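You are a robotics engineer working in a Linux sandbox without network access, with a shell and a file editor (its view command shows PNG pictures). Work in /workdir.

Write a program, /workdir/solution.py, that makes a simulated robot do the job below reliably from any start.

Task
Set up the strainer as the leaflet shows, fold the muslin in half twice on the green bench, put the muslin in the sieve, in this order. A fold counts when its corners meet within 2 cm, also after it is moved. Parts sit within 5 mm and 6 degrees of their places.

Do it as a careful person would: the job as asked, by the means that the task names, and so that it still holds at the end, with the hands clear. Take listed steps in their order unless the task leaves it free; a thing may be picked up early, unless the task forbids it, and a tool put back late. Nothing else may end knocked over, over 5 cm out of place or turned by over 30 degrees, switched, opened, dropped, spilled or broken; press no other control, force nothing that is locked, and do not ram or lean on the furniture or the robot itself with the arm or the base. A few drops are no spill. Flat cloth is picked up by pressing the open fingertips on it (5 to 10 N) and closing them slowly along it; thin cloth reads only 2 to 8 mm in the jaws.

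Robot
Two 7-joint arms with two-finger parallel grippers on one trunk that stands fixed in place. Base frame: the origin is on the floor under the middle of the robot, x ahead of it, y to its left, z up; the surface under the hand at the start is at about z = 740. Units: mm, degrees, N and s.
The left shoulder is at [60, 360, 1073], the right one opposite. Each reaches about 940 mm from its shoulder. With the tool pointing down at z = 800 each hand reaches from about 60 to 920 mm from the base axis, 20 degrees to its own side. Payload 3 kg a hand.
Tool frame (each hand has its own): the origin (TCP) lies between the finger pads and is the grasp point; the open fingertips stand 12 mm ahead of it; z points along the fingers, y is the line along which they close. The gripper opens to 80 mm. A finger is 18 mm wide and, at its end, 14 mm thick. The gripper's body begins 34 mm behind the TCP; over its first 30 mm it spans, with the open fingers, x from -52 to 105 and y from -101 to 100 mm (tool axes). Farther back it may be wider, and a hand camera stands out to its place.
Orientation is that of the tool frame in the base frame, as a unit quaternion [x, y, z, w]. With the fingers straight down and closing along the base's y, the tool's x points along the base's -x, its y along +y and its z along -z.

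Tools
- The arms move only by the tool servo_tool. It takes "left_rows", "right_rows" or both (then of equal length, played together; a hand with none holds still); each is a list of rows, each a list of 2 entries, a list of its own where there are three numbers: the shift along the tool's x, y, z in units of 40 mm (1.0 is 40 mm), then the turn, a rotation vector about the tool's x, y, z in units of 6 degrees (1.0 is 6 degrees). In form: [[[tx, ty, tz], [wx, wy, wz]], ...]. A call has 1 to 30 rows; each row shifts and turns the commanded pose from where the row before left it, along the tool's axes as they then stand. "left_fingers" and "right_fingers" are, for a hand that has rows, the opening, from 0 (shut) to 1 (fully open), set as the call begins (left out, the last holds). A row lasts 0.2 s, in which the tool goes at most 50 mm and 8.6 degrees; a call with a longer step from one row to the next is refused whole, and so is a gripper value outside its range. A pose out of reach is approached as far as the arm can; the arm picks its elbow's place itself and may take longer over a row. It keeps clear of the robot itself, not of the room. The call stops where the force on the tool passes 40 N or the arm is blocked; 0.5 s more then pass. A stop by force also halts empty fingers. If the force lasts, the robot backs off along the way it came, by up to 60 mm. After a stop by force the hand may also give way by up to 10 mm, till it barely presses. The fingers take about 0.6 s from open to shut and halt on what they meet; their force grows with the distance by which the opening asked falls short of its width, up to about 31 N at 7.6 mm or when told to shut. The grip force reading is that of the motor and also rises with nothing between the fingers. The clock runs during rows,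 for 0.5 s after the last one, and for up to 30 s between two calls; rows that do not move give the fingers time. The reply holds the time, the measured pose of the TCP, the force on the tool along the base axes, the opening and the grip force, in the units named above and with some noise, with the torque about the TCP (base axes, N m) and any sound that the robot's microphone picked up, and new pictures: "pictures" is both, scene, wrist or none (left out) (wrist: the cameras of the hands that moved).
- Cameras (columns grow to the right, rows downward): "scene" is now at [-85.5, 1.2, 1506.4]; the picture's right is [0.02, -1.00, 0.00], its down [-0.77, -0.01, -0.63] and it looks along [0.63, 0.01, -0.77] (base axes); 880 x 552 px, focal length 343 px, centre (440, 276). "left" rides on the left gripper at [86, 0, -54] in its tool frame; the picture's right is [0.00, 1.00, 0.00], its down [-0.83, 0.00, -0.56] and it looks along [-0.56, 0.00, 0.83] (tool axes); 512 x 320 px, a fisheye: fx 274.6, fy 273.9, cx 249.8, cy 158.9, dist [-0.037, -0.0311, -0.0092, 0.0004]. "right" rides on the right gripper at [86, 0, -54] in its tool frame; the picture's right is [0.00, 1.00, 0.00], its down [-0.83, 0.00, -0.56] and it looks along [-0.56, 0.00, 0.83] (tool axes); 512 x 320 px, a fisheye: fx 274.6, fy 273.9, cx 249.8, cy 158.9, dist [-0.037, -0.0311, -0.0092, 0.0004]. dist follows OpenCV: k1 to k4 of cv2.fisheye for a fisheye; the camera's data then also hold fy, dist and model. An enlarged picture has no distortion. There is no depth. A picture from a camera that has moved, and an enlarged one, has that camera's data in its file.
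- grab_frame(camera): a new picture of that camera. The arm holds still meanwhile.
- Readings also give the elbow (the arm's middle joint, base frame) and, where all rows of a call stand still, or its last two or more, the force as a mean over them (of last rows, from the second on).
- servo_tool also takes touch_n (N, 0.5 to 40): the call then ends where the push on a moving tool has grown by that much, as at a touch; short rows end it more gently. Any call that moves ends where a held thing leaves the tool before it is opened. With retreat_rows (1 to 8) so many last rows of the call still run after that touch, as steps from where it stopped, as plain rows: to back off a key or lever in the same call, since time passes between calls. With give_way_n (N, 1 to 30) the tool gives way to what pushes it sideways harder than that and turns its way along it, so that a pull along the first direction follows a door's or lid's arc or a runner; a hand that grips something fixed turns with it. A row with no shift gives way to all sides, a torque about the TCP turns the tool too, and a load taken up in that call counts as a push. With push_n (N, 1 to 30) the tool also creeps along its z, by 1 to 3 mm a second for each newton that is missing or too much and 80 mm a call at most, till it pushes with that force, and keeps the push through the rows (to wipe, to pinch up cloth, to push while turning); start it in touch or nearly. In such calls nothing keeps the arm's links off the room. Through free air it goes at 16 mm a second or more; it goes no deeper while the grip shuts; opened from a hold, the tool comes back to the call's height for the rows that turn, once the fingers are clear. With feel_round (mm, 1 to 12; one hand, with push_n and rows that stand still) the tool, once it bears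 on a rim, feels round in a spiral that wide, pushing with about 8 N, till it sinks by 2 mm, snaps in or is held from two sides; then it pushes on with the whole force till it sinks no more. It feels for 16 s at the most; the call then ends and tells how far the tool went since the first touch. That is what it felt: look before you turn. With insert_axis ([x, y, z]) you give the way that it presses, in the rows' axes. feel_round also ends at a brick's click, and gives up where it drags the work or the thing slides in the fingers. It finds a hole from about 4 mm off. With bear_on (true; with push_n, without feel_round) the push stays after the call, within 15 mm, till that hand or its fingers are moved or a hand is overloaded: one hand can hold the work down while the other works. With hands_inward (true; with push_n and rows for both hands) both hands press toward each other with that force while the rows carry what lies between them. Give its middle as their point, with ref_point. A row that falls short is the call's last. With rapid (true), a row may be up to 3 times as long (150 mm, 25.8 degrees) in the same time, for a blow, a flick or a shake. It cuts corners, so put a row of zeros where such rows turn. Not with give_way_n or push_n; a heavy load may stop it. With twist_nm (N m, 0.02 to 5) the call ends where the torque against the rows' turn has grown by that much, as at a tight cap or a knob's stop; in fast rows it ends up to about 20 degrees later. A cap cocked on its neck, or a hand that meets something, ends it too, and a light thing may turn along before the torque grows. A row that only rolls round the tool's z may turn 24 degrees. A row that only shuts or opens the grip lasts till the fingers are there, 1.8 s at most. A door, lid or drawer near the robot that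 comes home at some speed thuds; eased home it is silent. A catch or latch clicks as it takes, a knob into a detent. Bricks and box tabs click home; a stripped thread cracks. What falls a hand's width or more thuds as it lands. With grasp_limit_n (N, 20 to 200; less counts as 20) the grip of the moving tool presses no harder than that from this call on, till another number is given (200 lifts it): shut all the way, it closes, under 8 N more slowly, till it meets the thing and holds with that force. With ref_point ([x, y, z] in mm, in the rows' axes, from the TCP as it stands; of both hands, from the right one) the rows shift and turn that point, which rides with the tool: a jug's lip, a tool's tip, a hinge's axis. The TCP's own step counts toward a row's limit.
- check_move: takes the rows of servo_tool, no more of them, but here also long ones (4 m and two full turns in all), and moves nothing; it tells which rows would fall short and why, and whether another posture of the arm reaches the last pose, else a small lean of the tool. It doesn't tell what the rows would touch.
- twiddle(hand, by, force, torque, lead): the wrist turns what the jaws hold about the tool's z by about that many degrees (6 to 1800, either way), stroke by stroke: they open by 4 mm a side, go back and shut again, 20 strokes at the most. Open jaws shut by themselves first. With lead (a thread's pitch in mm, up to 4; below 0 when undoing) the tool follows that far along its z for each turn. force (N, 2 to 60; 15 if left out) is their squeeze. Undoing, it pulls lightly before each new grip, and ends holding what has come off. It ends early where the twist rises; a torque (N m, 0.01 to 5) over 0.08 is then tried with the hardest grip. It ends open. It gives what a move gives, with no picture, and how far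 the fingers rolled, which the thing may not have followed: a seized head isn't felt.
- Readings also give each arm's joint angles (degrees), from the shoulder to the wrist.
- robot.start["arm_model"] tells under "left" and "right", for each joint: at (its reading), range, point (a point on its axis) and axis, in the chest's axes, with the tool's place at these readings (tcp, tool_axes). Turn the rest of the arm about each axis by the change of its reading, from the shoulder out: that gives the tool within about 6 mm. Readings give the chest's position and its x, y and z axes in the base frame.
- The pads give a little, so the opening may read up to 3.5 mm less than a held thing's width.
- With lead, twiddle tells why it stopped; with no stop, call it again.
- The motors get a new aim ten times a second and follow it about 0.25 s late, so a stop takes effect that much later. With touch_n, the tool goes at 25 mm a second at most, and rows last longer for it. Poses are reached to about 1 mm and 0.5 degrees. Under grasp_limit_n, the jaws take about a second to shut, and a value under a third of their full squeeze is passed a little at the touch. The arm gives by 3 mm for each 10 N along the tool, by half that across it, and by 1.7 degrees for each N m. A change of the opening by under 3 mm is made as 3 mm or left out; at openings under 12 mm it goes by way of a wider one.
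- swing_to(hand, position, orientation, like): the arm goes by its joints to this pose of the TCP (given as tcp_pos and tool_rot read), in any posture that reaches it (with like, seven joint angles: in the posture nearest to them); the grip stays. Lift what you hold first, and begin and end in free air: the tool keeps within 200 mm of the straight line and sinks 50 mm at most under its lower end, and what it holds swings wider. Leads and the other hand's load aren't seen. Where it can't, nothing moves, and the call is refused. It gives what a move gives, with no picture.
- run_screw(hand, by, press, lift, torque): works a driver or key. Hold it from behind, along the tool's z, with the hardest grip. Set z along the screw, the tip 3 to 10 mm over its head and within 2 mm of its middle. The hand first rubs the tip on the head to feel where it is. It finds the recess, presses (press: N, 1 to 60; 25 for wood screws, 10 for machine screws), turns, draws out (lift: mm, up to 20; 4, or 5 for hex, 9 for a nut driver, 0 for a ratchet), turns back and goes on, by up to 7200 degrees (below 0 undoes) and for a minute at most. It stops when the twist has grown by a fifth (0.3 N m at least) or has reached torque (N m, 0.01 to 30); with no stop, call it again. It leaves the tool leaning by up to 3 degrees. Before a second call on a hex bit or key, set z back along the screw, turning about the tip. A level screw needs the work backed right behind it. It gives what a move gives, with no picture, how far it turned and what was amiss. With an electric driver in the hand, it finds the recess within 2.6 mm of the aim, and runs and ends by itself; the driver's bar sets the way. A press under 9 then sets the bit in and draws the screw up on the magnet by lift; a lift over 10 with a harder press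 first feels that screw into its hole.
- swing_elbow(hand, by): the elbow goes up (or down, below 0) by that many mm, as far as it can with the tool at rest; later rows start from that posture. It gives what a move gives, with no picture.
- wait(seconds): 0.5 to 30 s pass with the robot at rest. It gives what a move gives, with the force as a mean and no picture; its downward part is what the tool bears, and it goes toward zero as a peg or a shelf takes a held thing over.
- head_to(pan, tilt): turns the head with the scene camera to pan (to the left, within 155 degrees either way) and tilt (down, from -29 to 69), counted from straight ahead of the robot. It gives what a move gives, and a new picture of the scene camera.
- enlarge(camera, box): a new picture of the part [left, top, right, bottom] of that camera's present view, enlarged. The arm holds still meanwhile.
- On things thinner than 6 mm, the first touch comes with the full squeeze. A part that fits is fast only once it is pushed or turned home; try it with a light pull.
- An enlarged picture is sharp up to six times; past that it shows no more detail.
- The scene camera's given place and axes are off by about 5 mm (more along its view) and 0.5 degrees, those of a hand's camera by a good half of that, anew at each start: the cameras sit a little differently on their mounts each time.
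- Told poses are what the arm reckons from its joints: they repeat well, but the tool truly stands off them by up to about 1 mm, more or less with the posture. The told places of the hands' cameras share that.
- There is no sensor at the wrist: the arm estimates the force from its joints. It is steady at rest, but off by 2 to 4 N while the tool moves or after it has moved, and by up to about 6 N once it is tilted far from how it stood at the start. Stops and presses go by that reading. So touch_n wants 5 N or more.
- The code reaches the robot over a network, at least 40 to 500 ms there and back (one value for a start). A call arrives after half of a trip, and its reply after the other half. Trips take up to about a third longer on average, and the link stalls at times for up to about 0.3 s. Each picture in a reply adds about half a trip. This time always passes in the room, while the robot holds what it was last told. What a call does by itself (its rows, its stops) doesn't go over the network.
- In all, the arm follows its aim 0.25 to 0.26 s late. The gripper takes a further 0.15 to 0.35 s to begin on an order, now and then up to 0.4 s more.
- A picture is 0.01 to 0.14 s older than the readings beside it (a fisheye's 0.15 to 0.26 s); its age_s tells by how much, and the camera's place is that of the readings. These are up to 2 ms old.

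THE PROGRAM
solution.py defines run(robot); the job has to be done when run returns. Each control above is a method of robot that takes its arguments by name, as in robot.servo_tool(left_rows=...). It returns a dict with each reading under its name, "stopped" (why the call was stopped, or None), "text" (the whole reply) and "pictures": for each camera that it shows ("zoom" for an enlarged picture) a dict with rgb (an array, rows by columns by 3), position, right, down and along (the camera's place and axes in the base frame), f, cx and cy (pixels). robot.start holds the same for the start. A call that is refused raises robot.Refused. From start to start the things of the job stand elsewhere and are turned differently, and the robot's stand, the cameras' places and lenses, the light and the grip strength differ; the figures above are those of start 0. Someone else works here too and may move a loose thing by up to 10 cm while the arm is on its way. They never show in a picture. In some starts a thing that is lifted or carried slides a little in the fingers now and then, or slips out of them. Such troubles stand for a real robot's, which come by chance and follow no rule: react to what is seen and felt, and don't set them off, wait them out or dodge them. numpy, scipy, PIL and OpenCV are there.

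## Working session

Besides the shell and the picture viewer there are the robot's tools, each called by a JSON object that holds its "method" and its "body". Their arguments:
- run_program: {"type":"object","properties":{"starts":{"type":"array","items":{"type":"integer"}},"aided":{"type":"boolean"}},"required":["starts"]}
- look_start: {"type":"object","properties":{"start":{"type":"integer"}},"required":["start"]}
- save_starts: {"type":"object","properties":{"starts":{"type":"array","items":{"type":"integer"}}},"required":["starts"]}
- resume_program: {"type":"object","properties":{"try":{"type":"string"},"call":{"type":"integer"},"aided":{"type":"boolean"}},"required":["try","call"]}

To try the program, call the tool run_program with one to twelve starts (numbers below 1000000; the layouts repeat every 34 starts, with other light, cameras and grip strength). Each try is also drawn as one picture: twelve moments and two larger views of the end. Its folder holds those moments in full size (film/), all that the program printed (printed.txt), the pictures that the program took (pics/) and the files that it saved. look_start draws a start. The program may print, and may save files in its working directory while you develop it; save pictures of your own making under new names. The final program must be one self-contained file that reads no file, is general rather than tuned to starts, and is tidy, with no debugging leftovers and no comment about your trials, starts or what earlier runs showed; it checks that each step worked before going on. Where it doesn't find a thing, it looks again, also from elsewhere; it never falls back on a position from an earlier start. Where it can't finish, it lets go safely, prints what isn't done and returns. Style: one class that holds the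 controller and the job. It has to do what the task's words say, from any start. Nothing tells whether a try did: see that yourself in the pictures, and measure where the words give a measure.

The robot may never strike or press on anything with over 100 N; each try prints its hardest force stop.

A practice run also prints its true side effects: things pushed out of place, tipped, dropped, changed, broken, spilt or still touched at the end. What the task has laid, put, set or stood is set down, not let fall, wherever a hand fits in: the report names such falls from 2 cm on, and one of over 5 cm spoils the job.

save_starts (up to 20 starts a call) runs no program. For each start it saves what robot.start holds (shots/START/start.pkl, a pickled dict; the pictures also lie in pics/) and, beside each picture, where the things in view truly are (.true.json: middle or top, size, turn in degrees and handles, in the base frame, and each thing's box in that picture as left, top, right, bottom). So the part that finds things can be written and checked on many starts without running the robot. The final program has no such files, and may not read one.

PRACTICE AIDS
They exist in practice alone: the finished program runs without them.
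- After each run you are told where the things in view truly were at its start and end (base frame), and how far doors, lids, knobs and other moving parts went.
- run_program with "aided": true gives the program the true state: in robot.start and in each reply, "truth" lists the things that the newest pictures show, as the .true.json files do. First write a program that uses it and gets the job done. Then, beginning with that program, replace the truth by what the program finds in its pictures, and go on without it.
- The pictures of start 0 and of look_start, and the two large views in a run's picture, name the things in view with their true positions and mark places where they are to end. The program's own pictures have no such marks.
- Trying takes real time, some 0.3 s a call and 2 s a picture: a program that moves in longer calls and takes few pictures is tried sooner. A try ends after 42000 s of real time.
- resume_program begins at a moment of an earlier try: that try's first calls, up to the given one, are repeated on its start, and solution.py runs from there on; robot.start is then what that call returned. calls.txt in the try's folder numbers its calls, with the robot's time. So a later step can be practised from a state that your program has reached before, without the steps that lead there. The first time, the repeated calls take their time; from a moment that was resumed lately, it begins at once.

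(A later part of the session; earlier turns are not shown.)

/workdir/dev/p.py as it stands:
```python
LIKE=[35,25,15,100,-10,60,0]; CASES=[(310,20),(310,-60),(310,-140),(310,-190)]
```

```bash
cd /workdir && dev/b.sh full && wc solution.py && ls src && cat dev/b.sh dev/sb.sh
```

```text
 1852 11177 95364 solution.py
10_head.py
15_cloth_vision.py
20_room.py
30_strainer.py
40_muslin.py
90_job.py
#!/bin/bash
# build: b.sh [dev parts...]; no argument = clean program
cd /workdir; cat src/*.py > build.py; cp build.py solution.py
if [ $# -gt 0 ]; then cat dev/wrap.py >> solution.py; for p in "$@"; do cat dev/$p.py >> solution.py; done; fi
python3 -m py_compile solution.py
python3 dev/lint.py
#!/bin/bash
cd /workdir; p=${1:-$(ls runs | tail -1 | cut -c1-3)}
for d in runs/$p*; do echo "${d##*start}: $(cat $d/log.txt $d/printed.txt 2>/dev/null | grep -E "Setback|Not done|While|Error|slide|tip up|seated|nudge" | sed -E 's/^\[([0-9]+) [0-9]+s\]/\1/; s/PRINT //; s/Setback: //; s/stopped in row [0-9]+ //; s/; the commanded.*//; s/ \(the readings.*//; s/(tip up|slide).*/\1/; s/the muslin is not in the jaws as it should be/pinch/; s/.(right|left) hand.: the held thing left the tool/DROP/' | head -12 | tr '\n' ';')"; done
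```

```bash
cd /workdir && cat src/30_strainer.py
```

```text
    # ------------------------------------------------------------ setting up the strainer

    def seats(self, shape):
        """Where parts of this shape belong on the tub; x runs along the bearers."""
        if shape is SIEVE:
            return [self.tub["pose"] @ frame([0, 0, NOTCH_FLOOR + BAR])]
        return [self.tub["pose"] @ frame([0, y, NOTCH_FLOOR + BAR / 2]) for y in NOTCHES]

    def effort(self, hand, tool):
        """How awkward a grip is for the arm; one that has been tried before counts as worse."""
        tips = fingertips(30)
        repeats = sum(np.allclose(place(tool, tips), place(old, tips), atol=10) for old in self.grips_tried)
        return abs(wrist_turn(hand, tool)) / 200 + stretch_of(hand, tool) / 400 + 4 * repeats ** 2

    def takings(self, thing, pose, hard, soft):
        """The ways in which a hand can get at a part that lies at this pose."""
        shape = thing["shape"]
        tips = fingertips(shape["width"] + 14)
        for hand, same, grip in product(HANDS, symmetries(shape), shape["grips"]):
            tool = pose @ same @ grip["come"]
            if (tool[2, 2] < -0.45 and in_reach(hand, tool) and headroom(hard, place(tool, BODY)) > 3
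                    and headroom(hard, place(tool, tips)) > 0):
                on_cloth = headroom(soft, place(tool, tips)) < 0
                heeling = max(abs(tool[2, 1]) - 0.42, 0)
                yield dict(grip, hand=hand, same=same, thing=thing, tool=tool,
                           cost=grip["cost"] + 4 * on_cloth + 30 * heeling + self.effort(hand, tool))

    def leadings(self, thing, pose, heights, path):
        """The ways to lead a bearer by one end along a path that is given in its own frame."""
        points = np.vstack([BODY, fingertips(BAR + 14)])
        for hand, same in product(HANDS, symmetries(BEARER)):
            tools = [pose @ same @ path[i] for i in (0, len(path) // 2, -1)]
            if all(in_reach(hand, tool) and headroom(heights, place(tool, points)) > -1 for tool in tools):
                room = min(span(wrist(tool), shoulder(arm)) for tool in tools for arm in HANDS)
                yield {"hand": hand, "same": same, "thing": thing, "path": path, "come": path[0],
                       "tool": tools[0], "end": tools[-1],
                       "cost": self.effort(hand, tools[0]) + max(350 - room, 0) / 10}

    def tippings(self, thing, pose, heights, limit=HOPELESS):
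        """The ways to stand a toppled bearer up where it lies, best first."""
        if thing["shape"] is not TOPPLED or not lies_flat(TOPPLED, pose):
            return []
        return cheapest(chain(*(self.leadings(thing, pose, heights, tipping(s)) for s in (1, -1))), limit)

    def slidings(self, thing):
        """Ways to slide a bearer out of a tight place to where a hand has room to take it."""
        shape, pose = thing["shape"], thing["pose"]
        if shape is SIEVE or not lies_flat(shape, pose):
            return
        bare, hard, roomy = (self.heights(margin, thing, cloth=False) for margin in (0, 4, 12))
        plans, grips = [], [wing_grip(shape, 1), wing_grip(shape, -1), NECK_GRIP]
        for length, grip, course in product((60, 100, 140, 180), grips, range(0, 360, 30)):
            path = [shifted(grip, share * (length * heading(course) + UP)) for share in (0, 0.5, 1)]
            plans += [dict(plan, cost=plan["cost"] + length / 40)
                      for plan in self.leadings(thing, pose, hard, path)]
        for plan in cheapest(plans):
            way = (plan["end"] - plan["tool"])[:3, 3]
            swept = np.vstack([place(pose, shape["edges"][:, 0]) + way * i / 4 for i in range(1, 5)])
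            if (headroom(bare, swept) > -3 and (swept[:, :2] == np.clip(swept[:, :2], *self.area)).all()
                    and any(self.takings(thing, shifted(pose, way), roomy, roomy))):
                yield plan

    def fittings(self, takings):
        """Of these ways to take a part, those after which the same hand can seat it, best first."""
        plans = []
        for taking in takings:
            hand, shape = taking["hand"], taking["thing"]["shape"]
            if not taking["exact"] or taking["cost"] > HOPELESS:
                continue
            taken = [bearer for bearer in self.bearers if shape is BEARER and "seat" in bearer]
            free = [seat for seat in self.seats(shape) if all(off_by(b, seat) > 20 for b in taken)]
            seat = max(free, key=lambda seat: span(seat[:3, 3], (0, 0)))
            for goal in (seat, seat @ frame(0, turn(UP * 180))):
                tool = leaned_in(hand, goal @ taking["hold"], 5, REACH)
                if in_reach(hand, tool, REACH + 10):
                    cost = (taking["cost"] + abs(wrist_turn(hand, tool)) / 200 + stretch_of(hand, tool) / 200
                            + 20 * self.tall_map[map_cells(place(tool, BODY))].mean() ** 0.3)
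                    plans.append(dict(taking, cost=cost, end=tool, seat=relative(self.tub["pose"], goal)))
        return cheapest(plans)

    def nudgings(self, takings):
        """Of these ways to take a part, those that slide home a sieve that all but sits on its seat."""
        plans, (seat,) = [], self.seats(SIEVE)
        for taking in takings:
            if taking["thing"] is self.sieve and off_by(self.sieve, seat) < 7:
                nudge = max((seat @ same @ np.linalg.inv(self.sieve["pose"]) for same in symmetries(SIEVE)),
                            key=np.trace)
                plans.append(dict(taking, nudge=nudge, end=nudge @ taking["tool"]))
        return cheapest(plans, HOPELESS)

    def relays(self, thing):
        """Ways to bring a part to a near free spot where one hand can stand it up, or take and seat it."""
        shape, pose = thing["shape"], thing["pose"]
        hard, soft = self.heights(4, thing, cloth=False), self.heights(16, thing)
        roomy = self.heights(16, thing, cloth=False)
        takings = cheapest(self.takings(thing, pose, hard, soft))
        points = ground_grid(self.area[0] + 40, self.area[1] - 140, 25, shape["rest"]).reshape(-1, 3)
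        points = sorted(points if takings else [], key=lambda point: span(point, pose[:3, 3]))
        for point, yaw in product(points, (90, 0)):
            spot = frame(point, turn(UP * yaw))
            foot = place(spot, shape["underside"])
            if headroom(soft, foot) < -1 or (foot[:, :2] < self.area[0] + 20).any():
                continue
            easy = (taking for taking in self.takings(thing, spot, roomy, soft)
                    if taking["cost"] < EASY and in_reach(taking["hand"], taking["tool"], REACH - 20))
            if not (self.tippings(thing, spot, soft, EASY) if shape is TOPPLED else self.fittings(easy)):
                continue
            plans = []
            for taking, same in product(takings, symmetries(shape)):
                hand, tool = taking["hand"], spot @ same @ taking["hold"]
                if in_reach(hand, tool) and headroom(roomy, place(tool, BODY)) > 3:
                    turned = abs(wrist_turn(hand, tool) - wrist_turn(hand, taking["tool"]))
                    plans.append(dict(taking, cost=taking["cost"] + turned / 100, end=tool, spot=spot @ same))
            yield from cheapest(plans)

    def in_the_way(self, bearer):
        """Whether a loose bearer lies on something, or where the seated ones would cover it."""
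        return (bearer["pose"][2, 3] > bearer["shape"]["rest"] + 12
                or any(lies_under(bearer, part(BEARER, seat)) for seat in self.seats(BEARER)))

    def options(self, loose):
        """Lists of plans for these parts, the most direct first."""
        takings = [taking for thing in loose for taking in self.takings(
            thing, thing["pose"], self.heights(4, thing, cloth=False), self.heights(16, thing))]
        yield self.nudgings(takings)
        yield self.fittings(takings)
        for thing in loose:
            yield self.tippings(thing, thing["pose"], self.heights(4, thing))
        yield from map(self.relays, loose)
        yield from map(self.slidings, loose)

    def first_feasible(self, plans):
        for plan in islice(plans, 25):
            tool, end = plan["tool"], plan["end"]
            stations = [shifted(tool, UP * 130), tool @ frame([0, 0, -38]), tool,
                        shifted(tool, UP * 100), shifted(end, UP * 100), end]
            if self.can_follow(plan["hand"], stations):
                return plan
        return None

    def see_again(self, hand, thing):
        """The part's pose as this hand's camera shows it, unless it has been moved meanwhile."""
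        seen, view = dict(thing), self.look(hand)
        fit([view], [seen], self.things(thing))
        likeness = seen["match"] * filled(view, seen, self.things(thing) + view["hand"])
        if likeness < 0.6 or span(seen["pose"][:3, 3], thing["pose"][:3, 3]) > 8:
            thing["lost"] = True
            raise RuntimeError(f"the {thing['shape']['name']} is not where it was seen")
        return seen["pose"]

    def reach_for(self, plan):
        """Look at the part once more from above and bring the open fingers round it."""
        self.grips_tried.append(plan["tool"])
        hand, thing = plan["hand"], plan["thing"]
        shape = thing["shape"]
        thing["pose"] = thing["pose"] @ plan["same"]
        self.park([other for other in HANDS if other != hand])
        self.travel({hand: shifted(thing["pose"] @ plan["come"], UP * 130)}, opening=60, settle=2)
        thing["pose"] = self.see_again(hand, thing)
        tool = thing["pose"] @ plan["come"]
        self.move({hand: tool @ frame([0, 0, -38])}, opening=shape["width"] + 14, step=30, settle=1)
        self.see_again(hand, thing)
        if self.move({hand: tool}, touch_n=9):
            raise RuntimeError(f"the hand met something on its way to the {shape['name']}")

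    def lead(self, plan):
        """Grip one end and take it along its path; the bearer is then looked for anew."""
        hand, thing = plan["hand"], plan["thing"]
        self.reach_for(plan)
        self.set_fingers([hand], 0)
        thing["lost"] = True
        try:
            self.move({hand: [thing["pose"] @ tool for tool in plan["path"]]}, step=12, settle=1)
        finally:
            self.release(hand, BAR)

    def take(self, plan):
        """Grip the part and draw it clear."""
        hand, thing = plan["hand"], plan["thing"]
        self.reach_for(plan)
        shape, tool = thing["shape"], self.pose(hand)
        held = np.linalg.inv(plan["hold"])
        held[[0, 2], 3] = relative(tool, thing["pose"])[[0, 2], 3]
        thing.pop("seat", None)
        self.load = dict(plan, origin=thing["pose"], held=held, bias=np.eye(4))
        if plan["roll"]:
            self.set_fingers([hand], shape["width"] + 2)
            self.shift([hand], UP * 1.5)
        self.set_fingers([hand], 0)
        self.see_load()
        bias = relative(self.load["held"], held)
        if shape is BEARER and np.abs(bias[:3, 3]).max() < 4:
            self.load.update(held=held, bias=bias)
        foot = place(thing["pose"], shape["underside"])
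        if ndimage.binary_dilation(self.cloth_map, iterations=6)[map_cells(foot)].any():
            cloth = MAP[self.cloth_map].mean(0)
            away = unit(level(tool[:3, 1] * (tool[:3, 1] @ (thing["pose"][:3, 3] - cloth)), 0))
            hard = self.heights(4, thing, cloth=False)
            points = np.vstack([foot, place(tool, BODY), place(tool, fingertips(shape["width"]))])
            slide = UP * 4
            while span(slide, (0, 0)) < 50 and headroom(hard, points + slide + 10 * away) > 0:
                slide = slide + 10 * away
            self.move({hand: [shifted(tool, UP * 4), shifted(tool, slide)]}, step=12)
        self.shift([hand], UP * 25, step=15)

    def feel_load(self):
        hand, thing = self.load["hand"], self.load["thing"]
        if abs(self.opening(hand) - thing["shape"]["width"]) > 4:
            raise RuntimeError(f"the {thing['shape']['name']} is not square in the jaws")
        thing["pose"] = self.pose(hand) @ self.load["held"]

    def see_load(self, with_tub=False):
        """Measure how the part sits in the jaws, and where the tub is if enough of it shows.

        The bias is what this close view got wrong when the part had just been gripped.
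        """
        self.feel_load()
        hand, thing = self.load["hand"], self.load["thing"]
        seen = part(thing["shape"], thing["pose"] @ np.linalg.inv(self.load["bias"]), HELD)
        tub = dict(self.tub)
        views = [self.look(hand)]
        if thing["shape"] is SIEVE or not self.load["exact"]:
            views.append(self.zoom_on(thing["pose"][:3, 3], 190))
        fit(views, [seen, tub], self.things(thing, self.tub))
        if seen["match"] < 0.3:
            raise RuntimeError(f"the {thing['shape']['name']} is not seen in the jaws")
        if with_tub and thing["shape"] is SIEVE:
            rest_at(BENCH + self.load["seat"][2, 3], views, seen, self.things(thing))
        thing["pose"] = seen["pose"] @ self.load["bias"]
        self.load["held"] = relative(self.pose(hand), thing["pose"])
        if with_tub and tub["match"] > 0.4:
            self.tub["pose"] = tub["pose"]
        elif with_tub and tub["sighted"] > 25:
            raise RuntimeError("the tub is not where it was seen")

    def tool_for(self, goal, above):
        """The tool's pose that holds the load this far above a goal."""
        tool = shifted(goal, UP * above) @ np.linalg.inv(self.load["held"])
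        return leaned_in(self.load["hand"], tool, 5, REACH)

    def carry(self, goal, above):
        hand, thing = self.load["hand"], self.load["thing"]
        load = place(self.load["held"], thing["shape"]["underside"])
        path = self.route(hand, self.tool_for(goal, above), self.heights(12, thing), load, margin=22)
        self.move({hand: path}, settle=2)

    def release(self, hand, width):
        self.set_fingers([hand], width + 14)
        self.load = None
        clear = self.pose(hand) @ frame([0, 0, -40])
        self.move({hand: [clear, leaned_in(hand, shifted(clear, UP * 100))]}, step=30, settle=2)

    def set_down(self, goal):
        hand, thing = self.load["hand"], self.load["thing"]
        self.carry(goal, 25)
        self.see_load()
        self.move({hand: [self.tool_for(goal, 25), self.tool_for(goal, 8)]}, step=15)
        self.move({hand: self.tool_for(goal, -3)}, touch_n=6, step=3)
        thing["pose"] = goal
        self.release(hand, thing["shape"]["width"])

    def lower_onto(self, goal):
        """Line the load up just over its seat and lower it till it touches."""
        hand, aside = self.load["hand"], level((self.load["thing"]["pose"] - goal)[:3, 3], 0)
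        if np.linalg.norm(aside) > 6:
            self.move({hand: [shifted(self.tool_for(goal, 45), by) for by in (aside, 0)]}, step=15)
        hover = self.tool_for(goal, 22)
        ends = place(self.load["held"], [(-120, 0, 0), (120, 0, 0)])
        for _ in range(3):
            self.move({hand: hover}, step=15)
            if np.abs(place(hover, ends) - place(self.pose(hand), ends))[:, :2].max() < 0.7:
                break
        path = [self.tool_for(goal, z) for z in (18, 15, 12, 11, 10, 9, 8, 7, 6, 4, 2, 0.5, -0.5)]
        if self.move({hand: path}, touch_n=5, settle=1):
            self.set_fingers([hand], 0, rows=1)

    def rub_in(self, goal, size):
        """Slide the load about under a light push, jiggle it between loose jaws and grip it again."""
        hand, width = self.load["hand"], self.load["thing"]["shape"]["width"]
        off = relative(goal, self.load["thing"]["pose"])
        square = goal @ np.linalg.inv(frame(level(off[:3, 3], 0), turn(UP * bearing(off[:3, 0]))))
        middle = square @ relative(goal, self.pose(hand))
        path = [shifted(middle, goal[:3, :3] @ [0.8 * size * np.sin(phase), size * np.sin(2 * phase), 0])
                for phase in np.linspace(0, 2 * np.pi, 25)]
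        self.move({hand: path}, push_n=5)
        self.set_fingers([hand], width + 4, rows=2)
        self.move({hand: [shifted(self.pose(hand), by * size * goal[:3, 1]) for by in (1.5, -1.5, 0)]}, step=2)
        self.set_fingers([hand], 0, rows=3)

    def seat(self):
        hand, thing, seat = self.load["hand"], self.load["thing"], self.load["seat"]
        self.carry(self.tub["pose"] @ seat, 45)
        self.see_load(with_tub=True)
        self.lower_onto(self.tub["pose"] @ seat)
        for size in (2.0, 2.6, 3.4, 4.5):
            self.see_load(with_tub=True)
            goal = self.tub["pose"] @ seat
            astray = span(thing["pose"][:3, 3], goal[:3, 3]) > 6
            if astray or (thing["shape"] is SIEVE and off_by(thing, goal) > size):
                self.lower_onto(goal)
            elif off_by(thing, goal) > 5:
                self.rub_in(goal, size)
            else:
                break
        self.release(hand, thing["shape"]["width"])
        self.confirm_seat(hand, thing, seat)

    def nudge(self, plan):
        """Slide the sieve on the bearers by as much as it was seen to lie off its seat."""
        hand, sieve = plan["hand"], plan["thing"]
        self.reach_for(plan)
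        self.set_fingers([hand], 0)
        try:
            self.move({hand: shifted(plan["nudge"] @ self.pose(hand), UP / 2)}, step=1.5, settle=2)
            sieve["pose"] = plan["nudge"] @ sieve["pose"]
        finally:
            self.release(hand, SIEVE["width"])
        self.confirm_seat(hand, sieve, relative(self.tub["pose"], *self.seats(SIEVE)), leeway=1)

    def confirm_seat(self, hand, thing, seat, leeway=0):
        """Look from above, from the side and from the head whether the part sits on its seat."""
        views, tool = [self.look(hand)], self.pose(hand)
        aside = level(tool[:3, 1], 0) * np.copysign(120, tool[:3, 1] @ (PARKED[hand] - tool)[:3, 3])
        self.travel({hand: leaned_in(hand, shifted(tool, aside + UP * 40))}, settle=2)
        views.append(self.look(hand))
        self.park()
        views.append(self.zoom_on(self.tub["pose"][:3, 3], 190))
        seen = part(thing["shape"], thing["pose"], FREE)
        fit(views, [seen, self.tub], self.things(thing, self.tub))
        rest_at(BENCH + seat[2, 3], views, seen, self.things(thing))
        thing["pose"] = seen["pose"]
        if seen["match"] > 0.55 and off_by(thing, self.tub["pose"] @ seat) < thing["shape"]["play"] + leeway:
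            thing["seat"] = seat

    def build_step(self):
        """Make the next move toward the finished strainer. Tells whether it already stands."""
        self.survey()
        loose = [bearer for bearer in self.bearers if "seat" not in bearer]
        if not loose and "seat" in self.sieve:
            return True
        piles = [(thing, other) for thing in loose for other in self.things(self.tub, thing)
                 if lies_under(thing, other)]
        if loose and span(self.sieve["pose"][:3, 3], self.tub["pose"][:3, 3]) < 200:
            options = [self.relays(self.sieve)]
        elif piles:
            lower, upper = max(piles, key=lambda pile: pile[1]["pose"][2, 3])
            options = [self.slidings(lower) if "seat" in upper else [], self.relays(upper)]
        else:
            options = chain(self.options([*filter(self.in_the_way, loose)]),
                            self.options(loose or [self.sieve]))
        plan = next(filter(None, map(self.first_feasible, options)), None)
        if plan is None:
            raise RuntimeError("no hand can get at the next part")
        if "path" in plan:
            self.lead(plan)
        elif "nudge" in plan:
            self.nudge(plan)
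        elif "seat" in plan:
            self.take(plan)
            self.seat()
        else:
            self.take(plan)
            self.set_down(plan["spot"])
        return False
```

{"method": "run_program", "body": {"starts": [1035,4088,4092,4093,4094,4095,4096,4097,4098,4099,4100,4101]}}

```text
start 1035: the program ran to its end; ended at 636 s after 281 calls; force stops 0; side effects: none; picture: runs/121_start1035/film.png
truly, at the start (base frame, mm): straining tub middle [671.0, -527.0, 777.0], turned -173.0 degrees; wooden bearer middle [359.0, 232.0, 759.0], turned 73.0 degrees; wooden bearer middle [317.0, -89.0, 759.0], turned -85.0 degrees; wooden bearer middle [412.0, -539.0, 759.0], turned 56.0 degrees; sieve middle [624.0, 290.0, 758.0], turned -140.0 degrees; muslin middle [517.0, -147.0, 750.0], its own corners [[367.0, -52.0, 741.0], [424.0, -287.0, 741.0], [634.0, -243.0, 741.0], [609.0, 2.0, 741.0]], 57% lying open; green bench top [620.0, -150.0, 740.0], turned -90.0 degrees; sieve top [624.0, 290.0, 744.0], turned -140.0 degrees
truly, at the end (base frame, mm): straining tub middle [670.0, -527.0, 777.0], turned -174.0 degrees; wooden bearer middle [661.0, -452.0, 814.0], turned 7.0 degrees; wooden bearer middle [677.0, -601.0, 814.0], turned -174.0 degrees; wooden bearer middle [669.0, -527.0, 814.0], turned 6.0 degrees; sieve middle [671.0, -527.0, 841.0], turned 96.0 degrees; muslin middle [650.0, -549.0, 831.0], its own corners [[573.0, -617.0, 830.0], [576.0, -621.0, 829.0], [575.0, -620.0, 829.0], [575.0, -620.0, 828.0]], 27% lying open; green bench top [620.0, -150.0, 740.0], turned -90.0 degrees; sieve top [671.0, -527.0, 827.0], turned -174.0 degrees

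start 4088: the program ran to its end; ended at 547 s after 308 calls; force stops 0; side effects: none; picture: runs/121_start4088/film.png
truly, at the start (base frame, mm): straining tub middle [562.0, -428.0, 777.0], turned 161.0 degrees; wooden bearer middle [338.0, 210.0, 759.0], turned -85.0 degrees; wooden bearer middle [321.0, -109.0, 759.0], turned -78.0 degrees; wooden bearer middle [312.0, -434.0, 759.0], turned -88.0 degrees; sieve middle [558.0, 233.0, 758.0], turned 116.0 degrees; muslin middle [573.0, -99.0, 740.0], its own corners [[391.0, 51.0, 741.0], [423.0, -270.0, 741.0], [745.0, -245.0, 741.0], [713.0, 77.0, 741.0]], 100% lying open; green bench top [620.0, -100.0, 740.0], turned -90.0 degrees; sieve top [558.0, 233.0, 744.0], turned 116.0 degrees; leaflet middle [853.0, -67.0, 873.0], turned -92.0 degrees
truly, at the end (base frame, mm): straining tub middle [562.0, -428.0, 777.0], turned 161.0 degrees; wooden bearer middle [563.0, -428.0, 814.0], turned 161.0 degrees; wooden bearer middle [538.0, -499.0, 814.0], turned 161.0 degrees; wooden bearer middle [588.0, -357.0, 814.0], turned -19.0 degrees; sieve middle [565.0, -430.0, 841.0], turned -19.0 degrees; muslin middle [536.0, -437.0, 831.0], its own corners [[441.0, -475.0, 830.0], [443.0, -476.0, 829.0], [440.0, -474.0, 829.0], [441.0, -473.0, 828.0]], 27% lying open; green bench top [620.0, -100.0, 740.0], turned -90.0 degrees; sieve top [565.0, -430.0, 827.0], turned 161.0 degrees

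start 4092: the program ran to its end; ended at 600 s after 335 calls; force stops 0; side effects: none; picture: runs/121_start4092/film.png
truly, at the start (base frame, mm): straining tub middle [716.0, -397.0, 777.0], turned 105.0 degrees; wooden bearer middle [519.0, 478.0, 759.0], turned 86.0 degrees; wooden bearer middle [440.0, 102.0, 759.0], turned -93.0 degrees; wooden bearer middle [458.0, -279.0, 759.0], turned -89.0 degrees; sieve middle [716.0, 393.0, 758.0], turned -89.0 degrees; muslin middle [617.0, 53.0, 750.0], its own corners [[467.0, 148.0, 741.0], [524.0, -86.0, 741.0], [734.0, -43.0, 741.0], [709.0, 202.0, 741.0]], 57% lying open; green bench top [720.0, 50.0, 740.0], turned -90.0 degrees; sieve top [716.0, 393.0, 744.0], turned -89.0 degrees
truly, at the end (base frame, mm): straining tub middle [715.0, -398.0, 777.0], turned 105.0 degrees; wooden bearer middle [642.0, -417.0, 814.0], turned 105.0 degrees; wooden bearer middle [714.0, -398.0, 814.0], turned -75.0 degrees; wooden bearer middle [788.0, -379.0, 814.0], turned -75.0 degrees; sieve middle [715.0, -398.0, 841.0], turned -75.0 degrees; muslin middle [727.0, -374.0, 831.0], its own corners [[792.0, -297.0, 830.0], [792.0, -292.0, 829.0], [793.0, -296.0, 828.0], [794.0, -300.0, 828.0]], 27% lying open; green bench top [720.0, 50.0, 740.0], turned -90.0 degrees; sieve top [715.0, -398.0, 827.0], turned 105.0 degrees

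start 4093: the program ran to its end; ended at 590 s after 284 calls; force stops 0; side effects: none; picture: runs/121_start4093/film.png
truly, at the start (base frame, mm): straining tub middle [679.0, -366.0, 777.0], turned -99.0 degrees; wooden bearer middle [538.0, 134.0, 759.0], turned 180.0 degrees; wooden bearer middle [407.0, -35.0, 759.0], turned -86.0 degrees; wooden bearer middle [478.0, -306.0, 759.0], turned 80.0 degrees; sieve middle [671.0, 310.0, 758.0], turned -18.0 degrees; muslin middle [617.0, -47.0, 750.0], its own corners [[467.0, 48.0, 741.0], [524.0, -186.0, 741.0], [734.0, -143.0, 741.0], [709.0, 102.0, 741.0]], 57% lying open; green bench top [720.0, -50.0, 740.0], turned -90.0 degrees; sieve top [671.0, 310.0, 744.0], turned -18.0 degrees; leaflet middle [959.0, -61.0, 873.0], turned -92.0 degrees
truly, at the end (base frame, mm): straining tub middle [679.0, -366.0, 777.0], turned -99.0 degrees; wooden bearer middle [605.0, -354.0, 814.0], turned 81.0 degrees; wooden bearer middle [753.0, -378.0, 814.0], turned -99.0 degrees; wooden bearer middle [679.0, -368.0, 814.0], turned 81.0 degrees; sieve middle [680.0, -367.0, 841.0], turned -9.0 degrees; muslin middle [691.0, -388.0, 831.0], its own corners [[736.0, -482.0, 830.0], [740.0, -478.0, 829.0], [738.0, -481.0, 829.0], [737.0, -480.0, 828.0]], 28% lying open; green bench top [720.0, -50.0, 740.0], turned -90.0 degrees; sieve top [680.0, -367.0, 827.0], turned -99.0 degrees

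start 4094: the program ran to its end; ended at 529 s after 246 calls; force stops 0; side effects: none; picture: runs/121_start4094/film.png
truly, at the start (base frame, mm): straining tub middle [700.0, -488.0, 777.0], turned 85.0 degrees; wooden bearer middle [461.0, 245.0, 759.0], turned -90.0 degrees; wooden bearer middle [452.0, -111.0, 759.0], turned -97.0 degrees; wooden bearer middle [495.0, -473.0, 759.0], turned -88.0 degrees; sieve middle [663.0, 217.0, 758.0], turned -3.0 degrees; muslin middle [667.0, -97.0, 750.0], its own corners [[517.0, -2.0, 741.0], [574.0, -236.0, 741.0], [784.0, -193.0, 741.0], [759.0, 52.0, 741.0]], 57% lying open; green bench top [770.0, -100.0, 740.0], turned -90.0 degrees; sieve top [663.0, 217.0, 744.0], turned -3.0 degrees
truly, at the end (base frame, mm): straining tub middle [699.0, -489.0, 777.0], turned 85.0 degrees; wooden bearer middle [699.0, -490.0, 814.0], turned -94.0 degrees; wooden bearer middle [775.0, -495.0, 814.0], turned -95.0 degrees; wooden bearer middle [625.0, -482.0, 814.0], turned -94.0 degrees; sieve middle [700.0, -490.0, 841.0], turned -5.0 degrees; muslin middle [718.0, -474.0, 831.0], its own corners [[807.0, -422.0, 830.0], [803.0, -417.0, 830.0], [807.0, -420.0, 829.0], [806.0, -426.0, 828.0]], 27% lying open; green bench top [770.0, -100.0, 740.0], turned -90.0 degrees; sieve top [700.0, -490.0, 827.0], turned 85.0 degrees

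start 4095: the program ran to its end; ended at 480 s after 276 calls; force stops 0; side effects: none; picture: runs/121_start4095/film.png
truly, at the start (base frame, mm): straining tub middle [671.0, -527.0, 777.0], turned -173.0 degrees; wooden bearer middle [359.0, 232.0, 759.0], turned 73.0 degrees; wooden bearer middle [317.0, -89.0, 759.0], turned -85.0 degrees; wooden bearer middle [412.0, -539.0, 759.0], turned 56.0 degrees; sieve middle [625.0, 290.0, 758.0], turned -140.0 degrees; muslin middle [517.0, -147.0, 750.0], its own corners [[367.0, -52.0, 741.0], [424.0, -287.0, 741.0], [634.0, -244.0, 741.0], [609.0, 2.0, 741.0]], 57% lying open; green bench top [620.0, -150.0, 740.0], turned -90.0 degrees; sieve top [625.0, 290.0, 744.0], turned -140.0 degrees
truly, at the end (base frame, mm): straining tub middle [671.0, -527.0, 777.0], turned -174.0 degrees; wooden bearer middle [663.0, -452.0, 814.0], turned 7.0 degrees; wooden bearer middle [679.0, -601.0, 814.0], turned -174.0 degrees; wooden bearer middle [670.0, -527.0, 814.0], turned 6.0 degrees; sieve middle [673.0, -528.0, 841.0], turned 96.0 degrees; muslin middle [654.0, -543.0, 831.0], its own corners [[577.0, -611.0, 830.0], [582.0, -611.0, 829.0], [578.0, -615.0, 828.0], [580.0, -616.0, 828.0]], 27% lying open; green bench top [620.0, -150.0, 740.0], turned -90.0 degrees; sieve top [673.0, -528.0, 827.0], turned -174.0 degrees

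start 4096: the program ran to its end; ended at 539 s after 297 calls; force stops 0; side effects: none; picture: runs/121_start4096/film.png
truly, at the start (base frame, mm): straining tub middle [567.0, -339.0, 777.0], turned -53.0 degrees; wooden bearer middle [409.0, 399.0, 759.0], turned 109.0 degrees; wooden bearer middle [365.0, 7.0, 759.0], turned -98.0 degrees; wooden bearer middle [351.0, -391.0, 759.0], turned -91.0 degrees; sieve middle [674.0, 382.0, 758.0], turned -118.0 degrees; muslin middle [567.0, 3.0, 750.0], its own corners [[417.0, 98.0, 741.0], [474.0, -137.0, 741.0], [684.0, -93.0, 741.0], [659.0, 152.0, 741.0]], 57% lying open; green bench top [670.0, 0.0, 740.0], turned -90.0 degrees; sieve top [674.0, 382.0, 744.0], turned -118.0 degrees; leaflet middle [880.0, -14.0, 873.0], turned -86.0 degrees
truly, at the end (base frame, mm): straining tub middle [567.0, -339.0, 777.0], turned -53.0 degrees; wooden bearer middle [508.0, -384.0, 814.0], turned 127.0 degrees; wooden bearer middle [567.0, -339.0, 814.0], turned 127.0 degrees; wooden bearer middle [627.0, -293.0, 814.0], turned 127.0 degrees; sieve middle [568.0, -339.0, 841.0], turned -143.0 degrees; muslin middle [559.0, -365.0, 831.0], its own corners [[536.0, -464.0, 830.0], [538.0, -465.0, 830.0], [536.0, -466.0, 829.0], [536.0, -467.0, 828.0]], 27% lying open; green bench top [670.0, 0.0, 740.0], turned -90.0 degrees; sieve top [568.0, -339.0, 827.0], turned -53.0 degrees

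start 4097: the program ran to its end; ended at 495 s after 265 calls; force stops 0; side effects: none; picture: runs/121_start4097/film.png
truly, at the start (base frame, mm): straining tub middle [714.0, -378.0, 777.0], turned 173.0 degrees; wooden bearer middle [467.0, 350.0, 759.0], turned -103.0 degrees; wooden bearer middle [484.0, 15.0, 759.0], turned 92.0 degrees; wooden bearer middle [539.0, -359.0, 759.0], turned -83.0 degrees; sieve middle [693.0, 363.0, 758.0], turned 57.0 degrees; muslin middle [667.0, -47.0, 750.0], its own corners [[517.0, 48.0, 741.0], [574.0, -186.0, 741.0], [784.0, -143.0, 741.0], [759.0, 102.0, 741.0]], 57% lying open; green bench top [770.0, -50.0, 740.0], turned -90.0 degrees; sieve top [693.0, 363.0, 744.0], turned 57.0 degrees
truly, at the end (base frame, mm): straining tub middle [714.0, -377.0, 777.0], turned 173.0 degrees; wooden bearer middle [714.0, -377.0, 814.0], turned 173.0 degrees; wooden bearer middle [705.0, -451.0, 814.0], turned -7.0 degrees; wooden bearer middle [724.0, -303.0, 814.0], turned -7.0 degrees; sieve middle [714.0, -378.0, 841.0], turned -7.0 degrees; muslin middle [724.0, -397.0, 831.0], its own corners [[775.0, -488.0, 831.0], [779.0, -487.0, 830.0], [774.0, -487.0, 829.0], [777.0, -487.0, 828.0]], 27% lying open; green bench top [770.0, -50.0, 740.0], turned -90.0 degrees; sieve top [714.0, -378.0, 827.0], turned 173.0 degrees

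start 4098: the program ran to its end; ended at 520 s after 271 calls; force stops 0; side effects: none; picture: runs/121_start4098/film.png
truly, at the start (base frame, mm): straining tub middle [586.0, -374.0, 777.0], turned 108.0 degrees; wooden bearer middle [333.0, -21.0, 759.0], turned -90.0 degrees; wooden bearer middle [391.0, -56.0, 759.0], turned -89.0 degrees; wooden bearer middle [363.0, -387.0, 759.0], turned -83.0 degrees; sieve middle [597.0, 410.0, 758.0], turned -31.0 degrees; muslin middle [567.0, -47.0, 750.0], its own corners [[417.0, 48.0, 741.0], [474.0, -187.0, 741.0], [684.0, -143.0, 741.0], [659.0, 102.0, 741.0]], 57% lying open; green bench top [670.0, -50.0, 740.0], turned -90.0 degrees; sieve top [597.0, 410.0, 744.0], turned -31.0 degrees; leaflet middle [876.0, -16.0, 873.0], turned -92.0 degrees
truly, at the end (base frame, mm): straining tub middle [588.0, -372.0, 777.0], turned 106.0 degrees; wooden bearer middle [659.0, -351.0, 814.0], turned -74.0 degrees; wooden bearer middle [587.0, -372.0, 814.0], turned -74.0 degrees; wooden bearer middle [517.0, -394.0, 814.0], turned 106.0 degrees; sieve middle [589.0, -374.0, 841.0], turned -74.0 degrees; muslin middle [575.0, -396.0, 831.0], its own corners [[510.0, -475.0, 832.0], [512.0, -478.0, 830.0], [511.0, -479.0, 828.0], [510.0, -474.0, 828.0]], 27% lying open; green bench top [670.0, -50.0, 740.0], turned -90.0 degrees; sieve top [589.0, -374.0, 827.0], turned 106.0 degrees

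start 4099: the program ran to its end; ended at 501 s after 229 calls; force stops 0; side effects: none; picture: runs/121_start4099/film.png
truly, at the start (base frame, mm): straining tub middle [581.0, -318.0, 777.0], turned 30.0 degrees; wooden bearer middle [409.0, 352.0, 759.0], turned -81.0 degrees; wooden bearer middle [377.0, 52.0, 759.0], turned -87.0 degrees; wooden bearer middle [348.0, -301.0, 759.0], turned -88.0 degrees; sieve middle [628.0, 408.0, 758.0], turned 91.0 degrees; muslin middle [567.0, 53.0, 750.0], its own corners [[417.0, 148.0, 741.0], [474.0, -87.0, 741.0], [684.0, -43.0, 741.0], [659.0, 202.0, 741.0]], 57% lying open; green bench top [670.0, 50.0, 740.0], turned -90.0 degrees; sieve top [628.0, 408.0, 744.0], turned 91.0 degrees
truly, at the end (base frame, mm): straining tub middle [581.0, -318.0, 777.0], turned 30.0 degrees; wooden bearer middle [580.0, -318.0, 814.0], turned -150.0 degrees; wooden bearer middle [618.0, -383.0, 814.0], turned -150.0 degrees; wooden bearer middle [543.0, -254.0, 814.0], turned -149.0 degrees; sieve middle [581.0, -319.0, 841.0], turned 30.0 degrees; muslin middle [571.0, -337.0, 831.0], its own corners [[528.0, -434.0, 830.0], [532.0, -437.0, 829.0], [530.0, -433.0, 829.0], [530.0, -432.0, 828.0]], 28% lying open; green bench top [670.0, 50.0, 740.0], turned -90.0 degrees; sieve top [581.0, -319.0, 827.0], turned 30.0 degrees

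start 4100: the program ran to its end; ended at 857 s after 386 calls; force stops 0; side effects: none; picture: runs/121_start4100/film.png
truly, at the start (base frame, mm): straining tub middle [716.0, -581.0, 777.0], turned 74.0 degrees; wooden bearer middle [539.0, 191.0, 759.0], turned 107.0 degrees; wooden bearer middle [543.0, -153.0, 759.0], turned 90.0 degrees; wooden bearer middle [518.0, -460.0, 759.0], turned -93.0 degrees; sieve middle [778.0, 217.0, 758.0], turned -154.0 degrees; muslin middle [717.0, -147.0, 750.0], its own corners [[567.0, -52.0, 741.0], [624.0, -286.0, 741.0], [834.0, -243.0, 741.0], [809.0, 2.0, 741.0]], 57% lying open; green bench top [820.0, -150.0, 740.0], turned -90.0 degrees; sieve top [778.0, 217.0, 744.0], turned -154.0 degrees
truly, at the end (base frame, mm): straining tub middle [711.0, -584.0, 777.0], turned 73.0 degrees; wooden bearer middle [783.0, -606.0, 814.0], turned 73.0 degrees; wooden bearer middle [639.0, -563.0, 814.0], turned -107.0 degrees; wooden bearer middle [711.0, -583.0, 814.0], turned 73.0 degrees; sieve middle [711.0, -585.0, 841.0], turned 163.0 degrees; muslin middle [735.0, -575.0, 832.0], its own corners [[827.0, -542.0, 837.0], [831.0, -542.0, 833.0], [835.0, -539.0, 829.0], [833.0, -543.0, 828.0]], 27% lying open; green bench top [820.0, -150.0, 740.0], turned -90.0 degrees; sieve top [711.0, -585.0, 827.0], turned 73.0 degrees

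start 4101: the program ran to its end; ended at 563 s after 297 calls; force stops 0; side effects: none; picture: runs/121_start4101/film.png
truly, at the start (base frame, mm): straining tub middle [790.0, -481.0, 777.0], turned -91.0 degrees; wooden bearer middle [487.0, 302.0, 759.0], turned 90.0 degrees; wooden bearer middle [514.0, -133.0, 759.0], turned 105.0 degrees; wooden bearer middle [558.0, -467.0, 759.0], turned 102.0 degrees; sieve middle [679.0, 256.0, 758.0], turned 58.0 degrees; muslin middle [717.0, -97.0, 750.0], its own corners [[567.0, -2.0, 741.0], [624.0, -236.0, 741.0], [834.0, -193.0, 741.0], [809.0, 52.0, 741.0]], 57% lying open; green bench top [820.0, -100.0, 740.0], turned -90.0 degrees; sieve top [679.0, 256.0, 744.0], turned 58.0 degrees
truly, at the end (base frame, mm): straining tub middle [791.0, -452.0, 777.0], turned -90.0 degrees; wooden bearer middle [716.0, -451.0, 814.0], turned 89.0 degrees; wooden bearer middle [866.0, -453.0, 814.0], turned -91.0 degrees; wooden bearer middle [791.0, -452.0, 814.0], turned -90.0 degrees; sieve middle [793.0, -453.0, 841.0], turned 89.0 degrees; muslin middle [822.0, -437.0, 832.0], its own corners [[896.0, -372.0, 840.0], [899.0, -369.0, 840.0], [901.0, -378.0, 840.0], [902.0, -378.0, 840.0]], 27% lying open; green bench top [820.0, -100.0, 740.0], turned -90.0 degrees; sieve top [793.0, -453.0, 827.0], turned -91.0 degrees
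```

```bash
cd /workdir && dev/sb.sh 121; grep -n -i -E "tub|PRINT" runs/121_start4101/log.txt | cut -c1-200 | head -60
```

```text
1035: 121   seated [ 0.5 -0.1  0.1] [-0.4 -0.  -0. ] m0.97;
4088: 163   NOT seated [ 4.9 -1.9  6. ] [ 0.6 -2.5  0.1] m0.98;189   seated [ 1.6 -0.4  0.1] [-0. -0.  0.] m0.93;
4092: 117   seated [ 2.7 -0.1  0.1] [ 0.6  0.  -0. ] m0.96;166   seated [0.9 1.2 0.1] [-0.2  0.  -0. ] m0.96;
4093: 54 DROP;169   seated [-0.7 -0.2 -0. ] [-0.3  0.  -0. ] m0.97;
4094: 115   NOT seated [ 1.4  0.7 -0.1] [0.4 0.  0. ] m0.96;117 nudge right [ 0.7 -0.7  0. ];131   seated [-0.5  0.2 -0. ] [-0.  0.  0.] m0.83;
4095: 129   seated [ 1.  -1.3  0. ] [ 0.1 -0.  -0. ] m0.98;
4096: 103 the sieve is not where it was seen;156   seated [0.1 0.  0.1] [ 0.  0. -0.] m0.97;
4097: 150   seated [-0.1 -0.6  0. ] [-0.3  0.  -0. ] m0.99;
4098: 157   seated [-0.9 -0.2  0. ] [-0.  0. -0.] m0.96;
4099: 114   seated [ 0.4 -0.   0.1] [-0.1  0.   0. ] m0.97;
4100: 25 DROP;65 DROP;148 tip up;245   seated [-0.3  0.3 -0. ] [-0.2 -0.  -0. ] m0.98;
4101: 105 the sieve is not where it was seen;144 DROP;182   seated [ 0.3 -0.6  0.1] [-0.3  0.  -0. ] m0.99;
16:[105 173s] PRINT Setback: the sieve is not where it was seen
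24:[144 238s] PRINT Setback: stopped in row 3 (right hand): the held thing left the tool; the commanded pose is now the measured one
51:[296 562s] PRINT The job is done.
```

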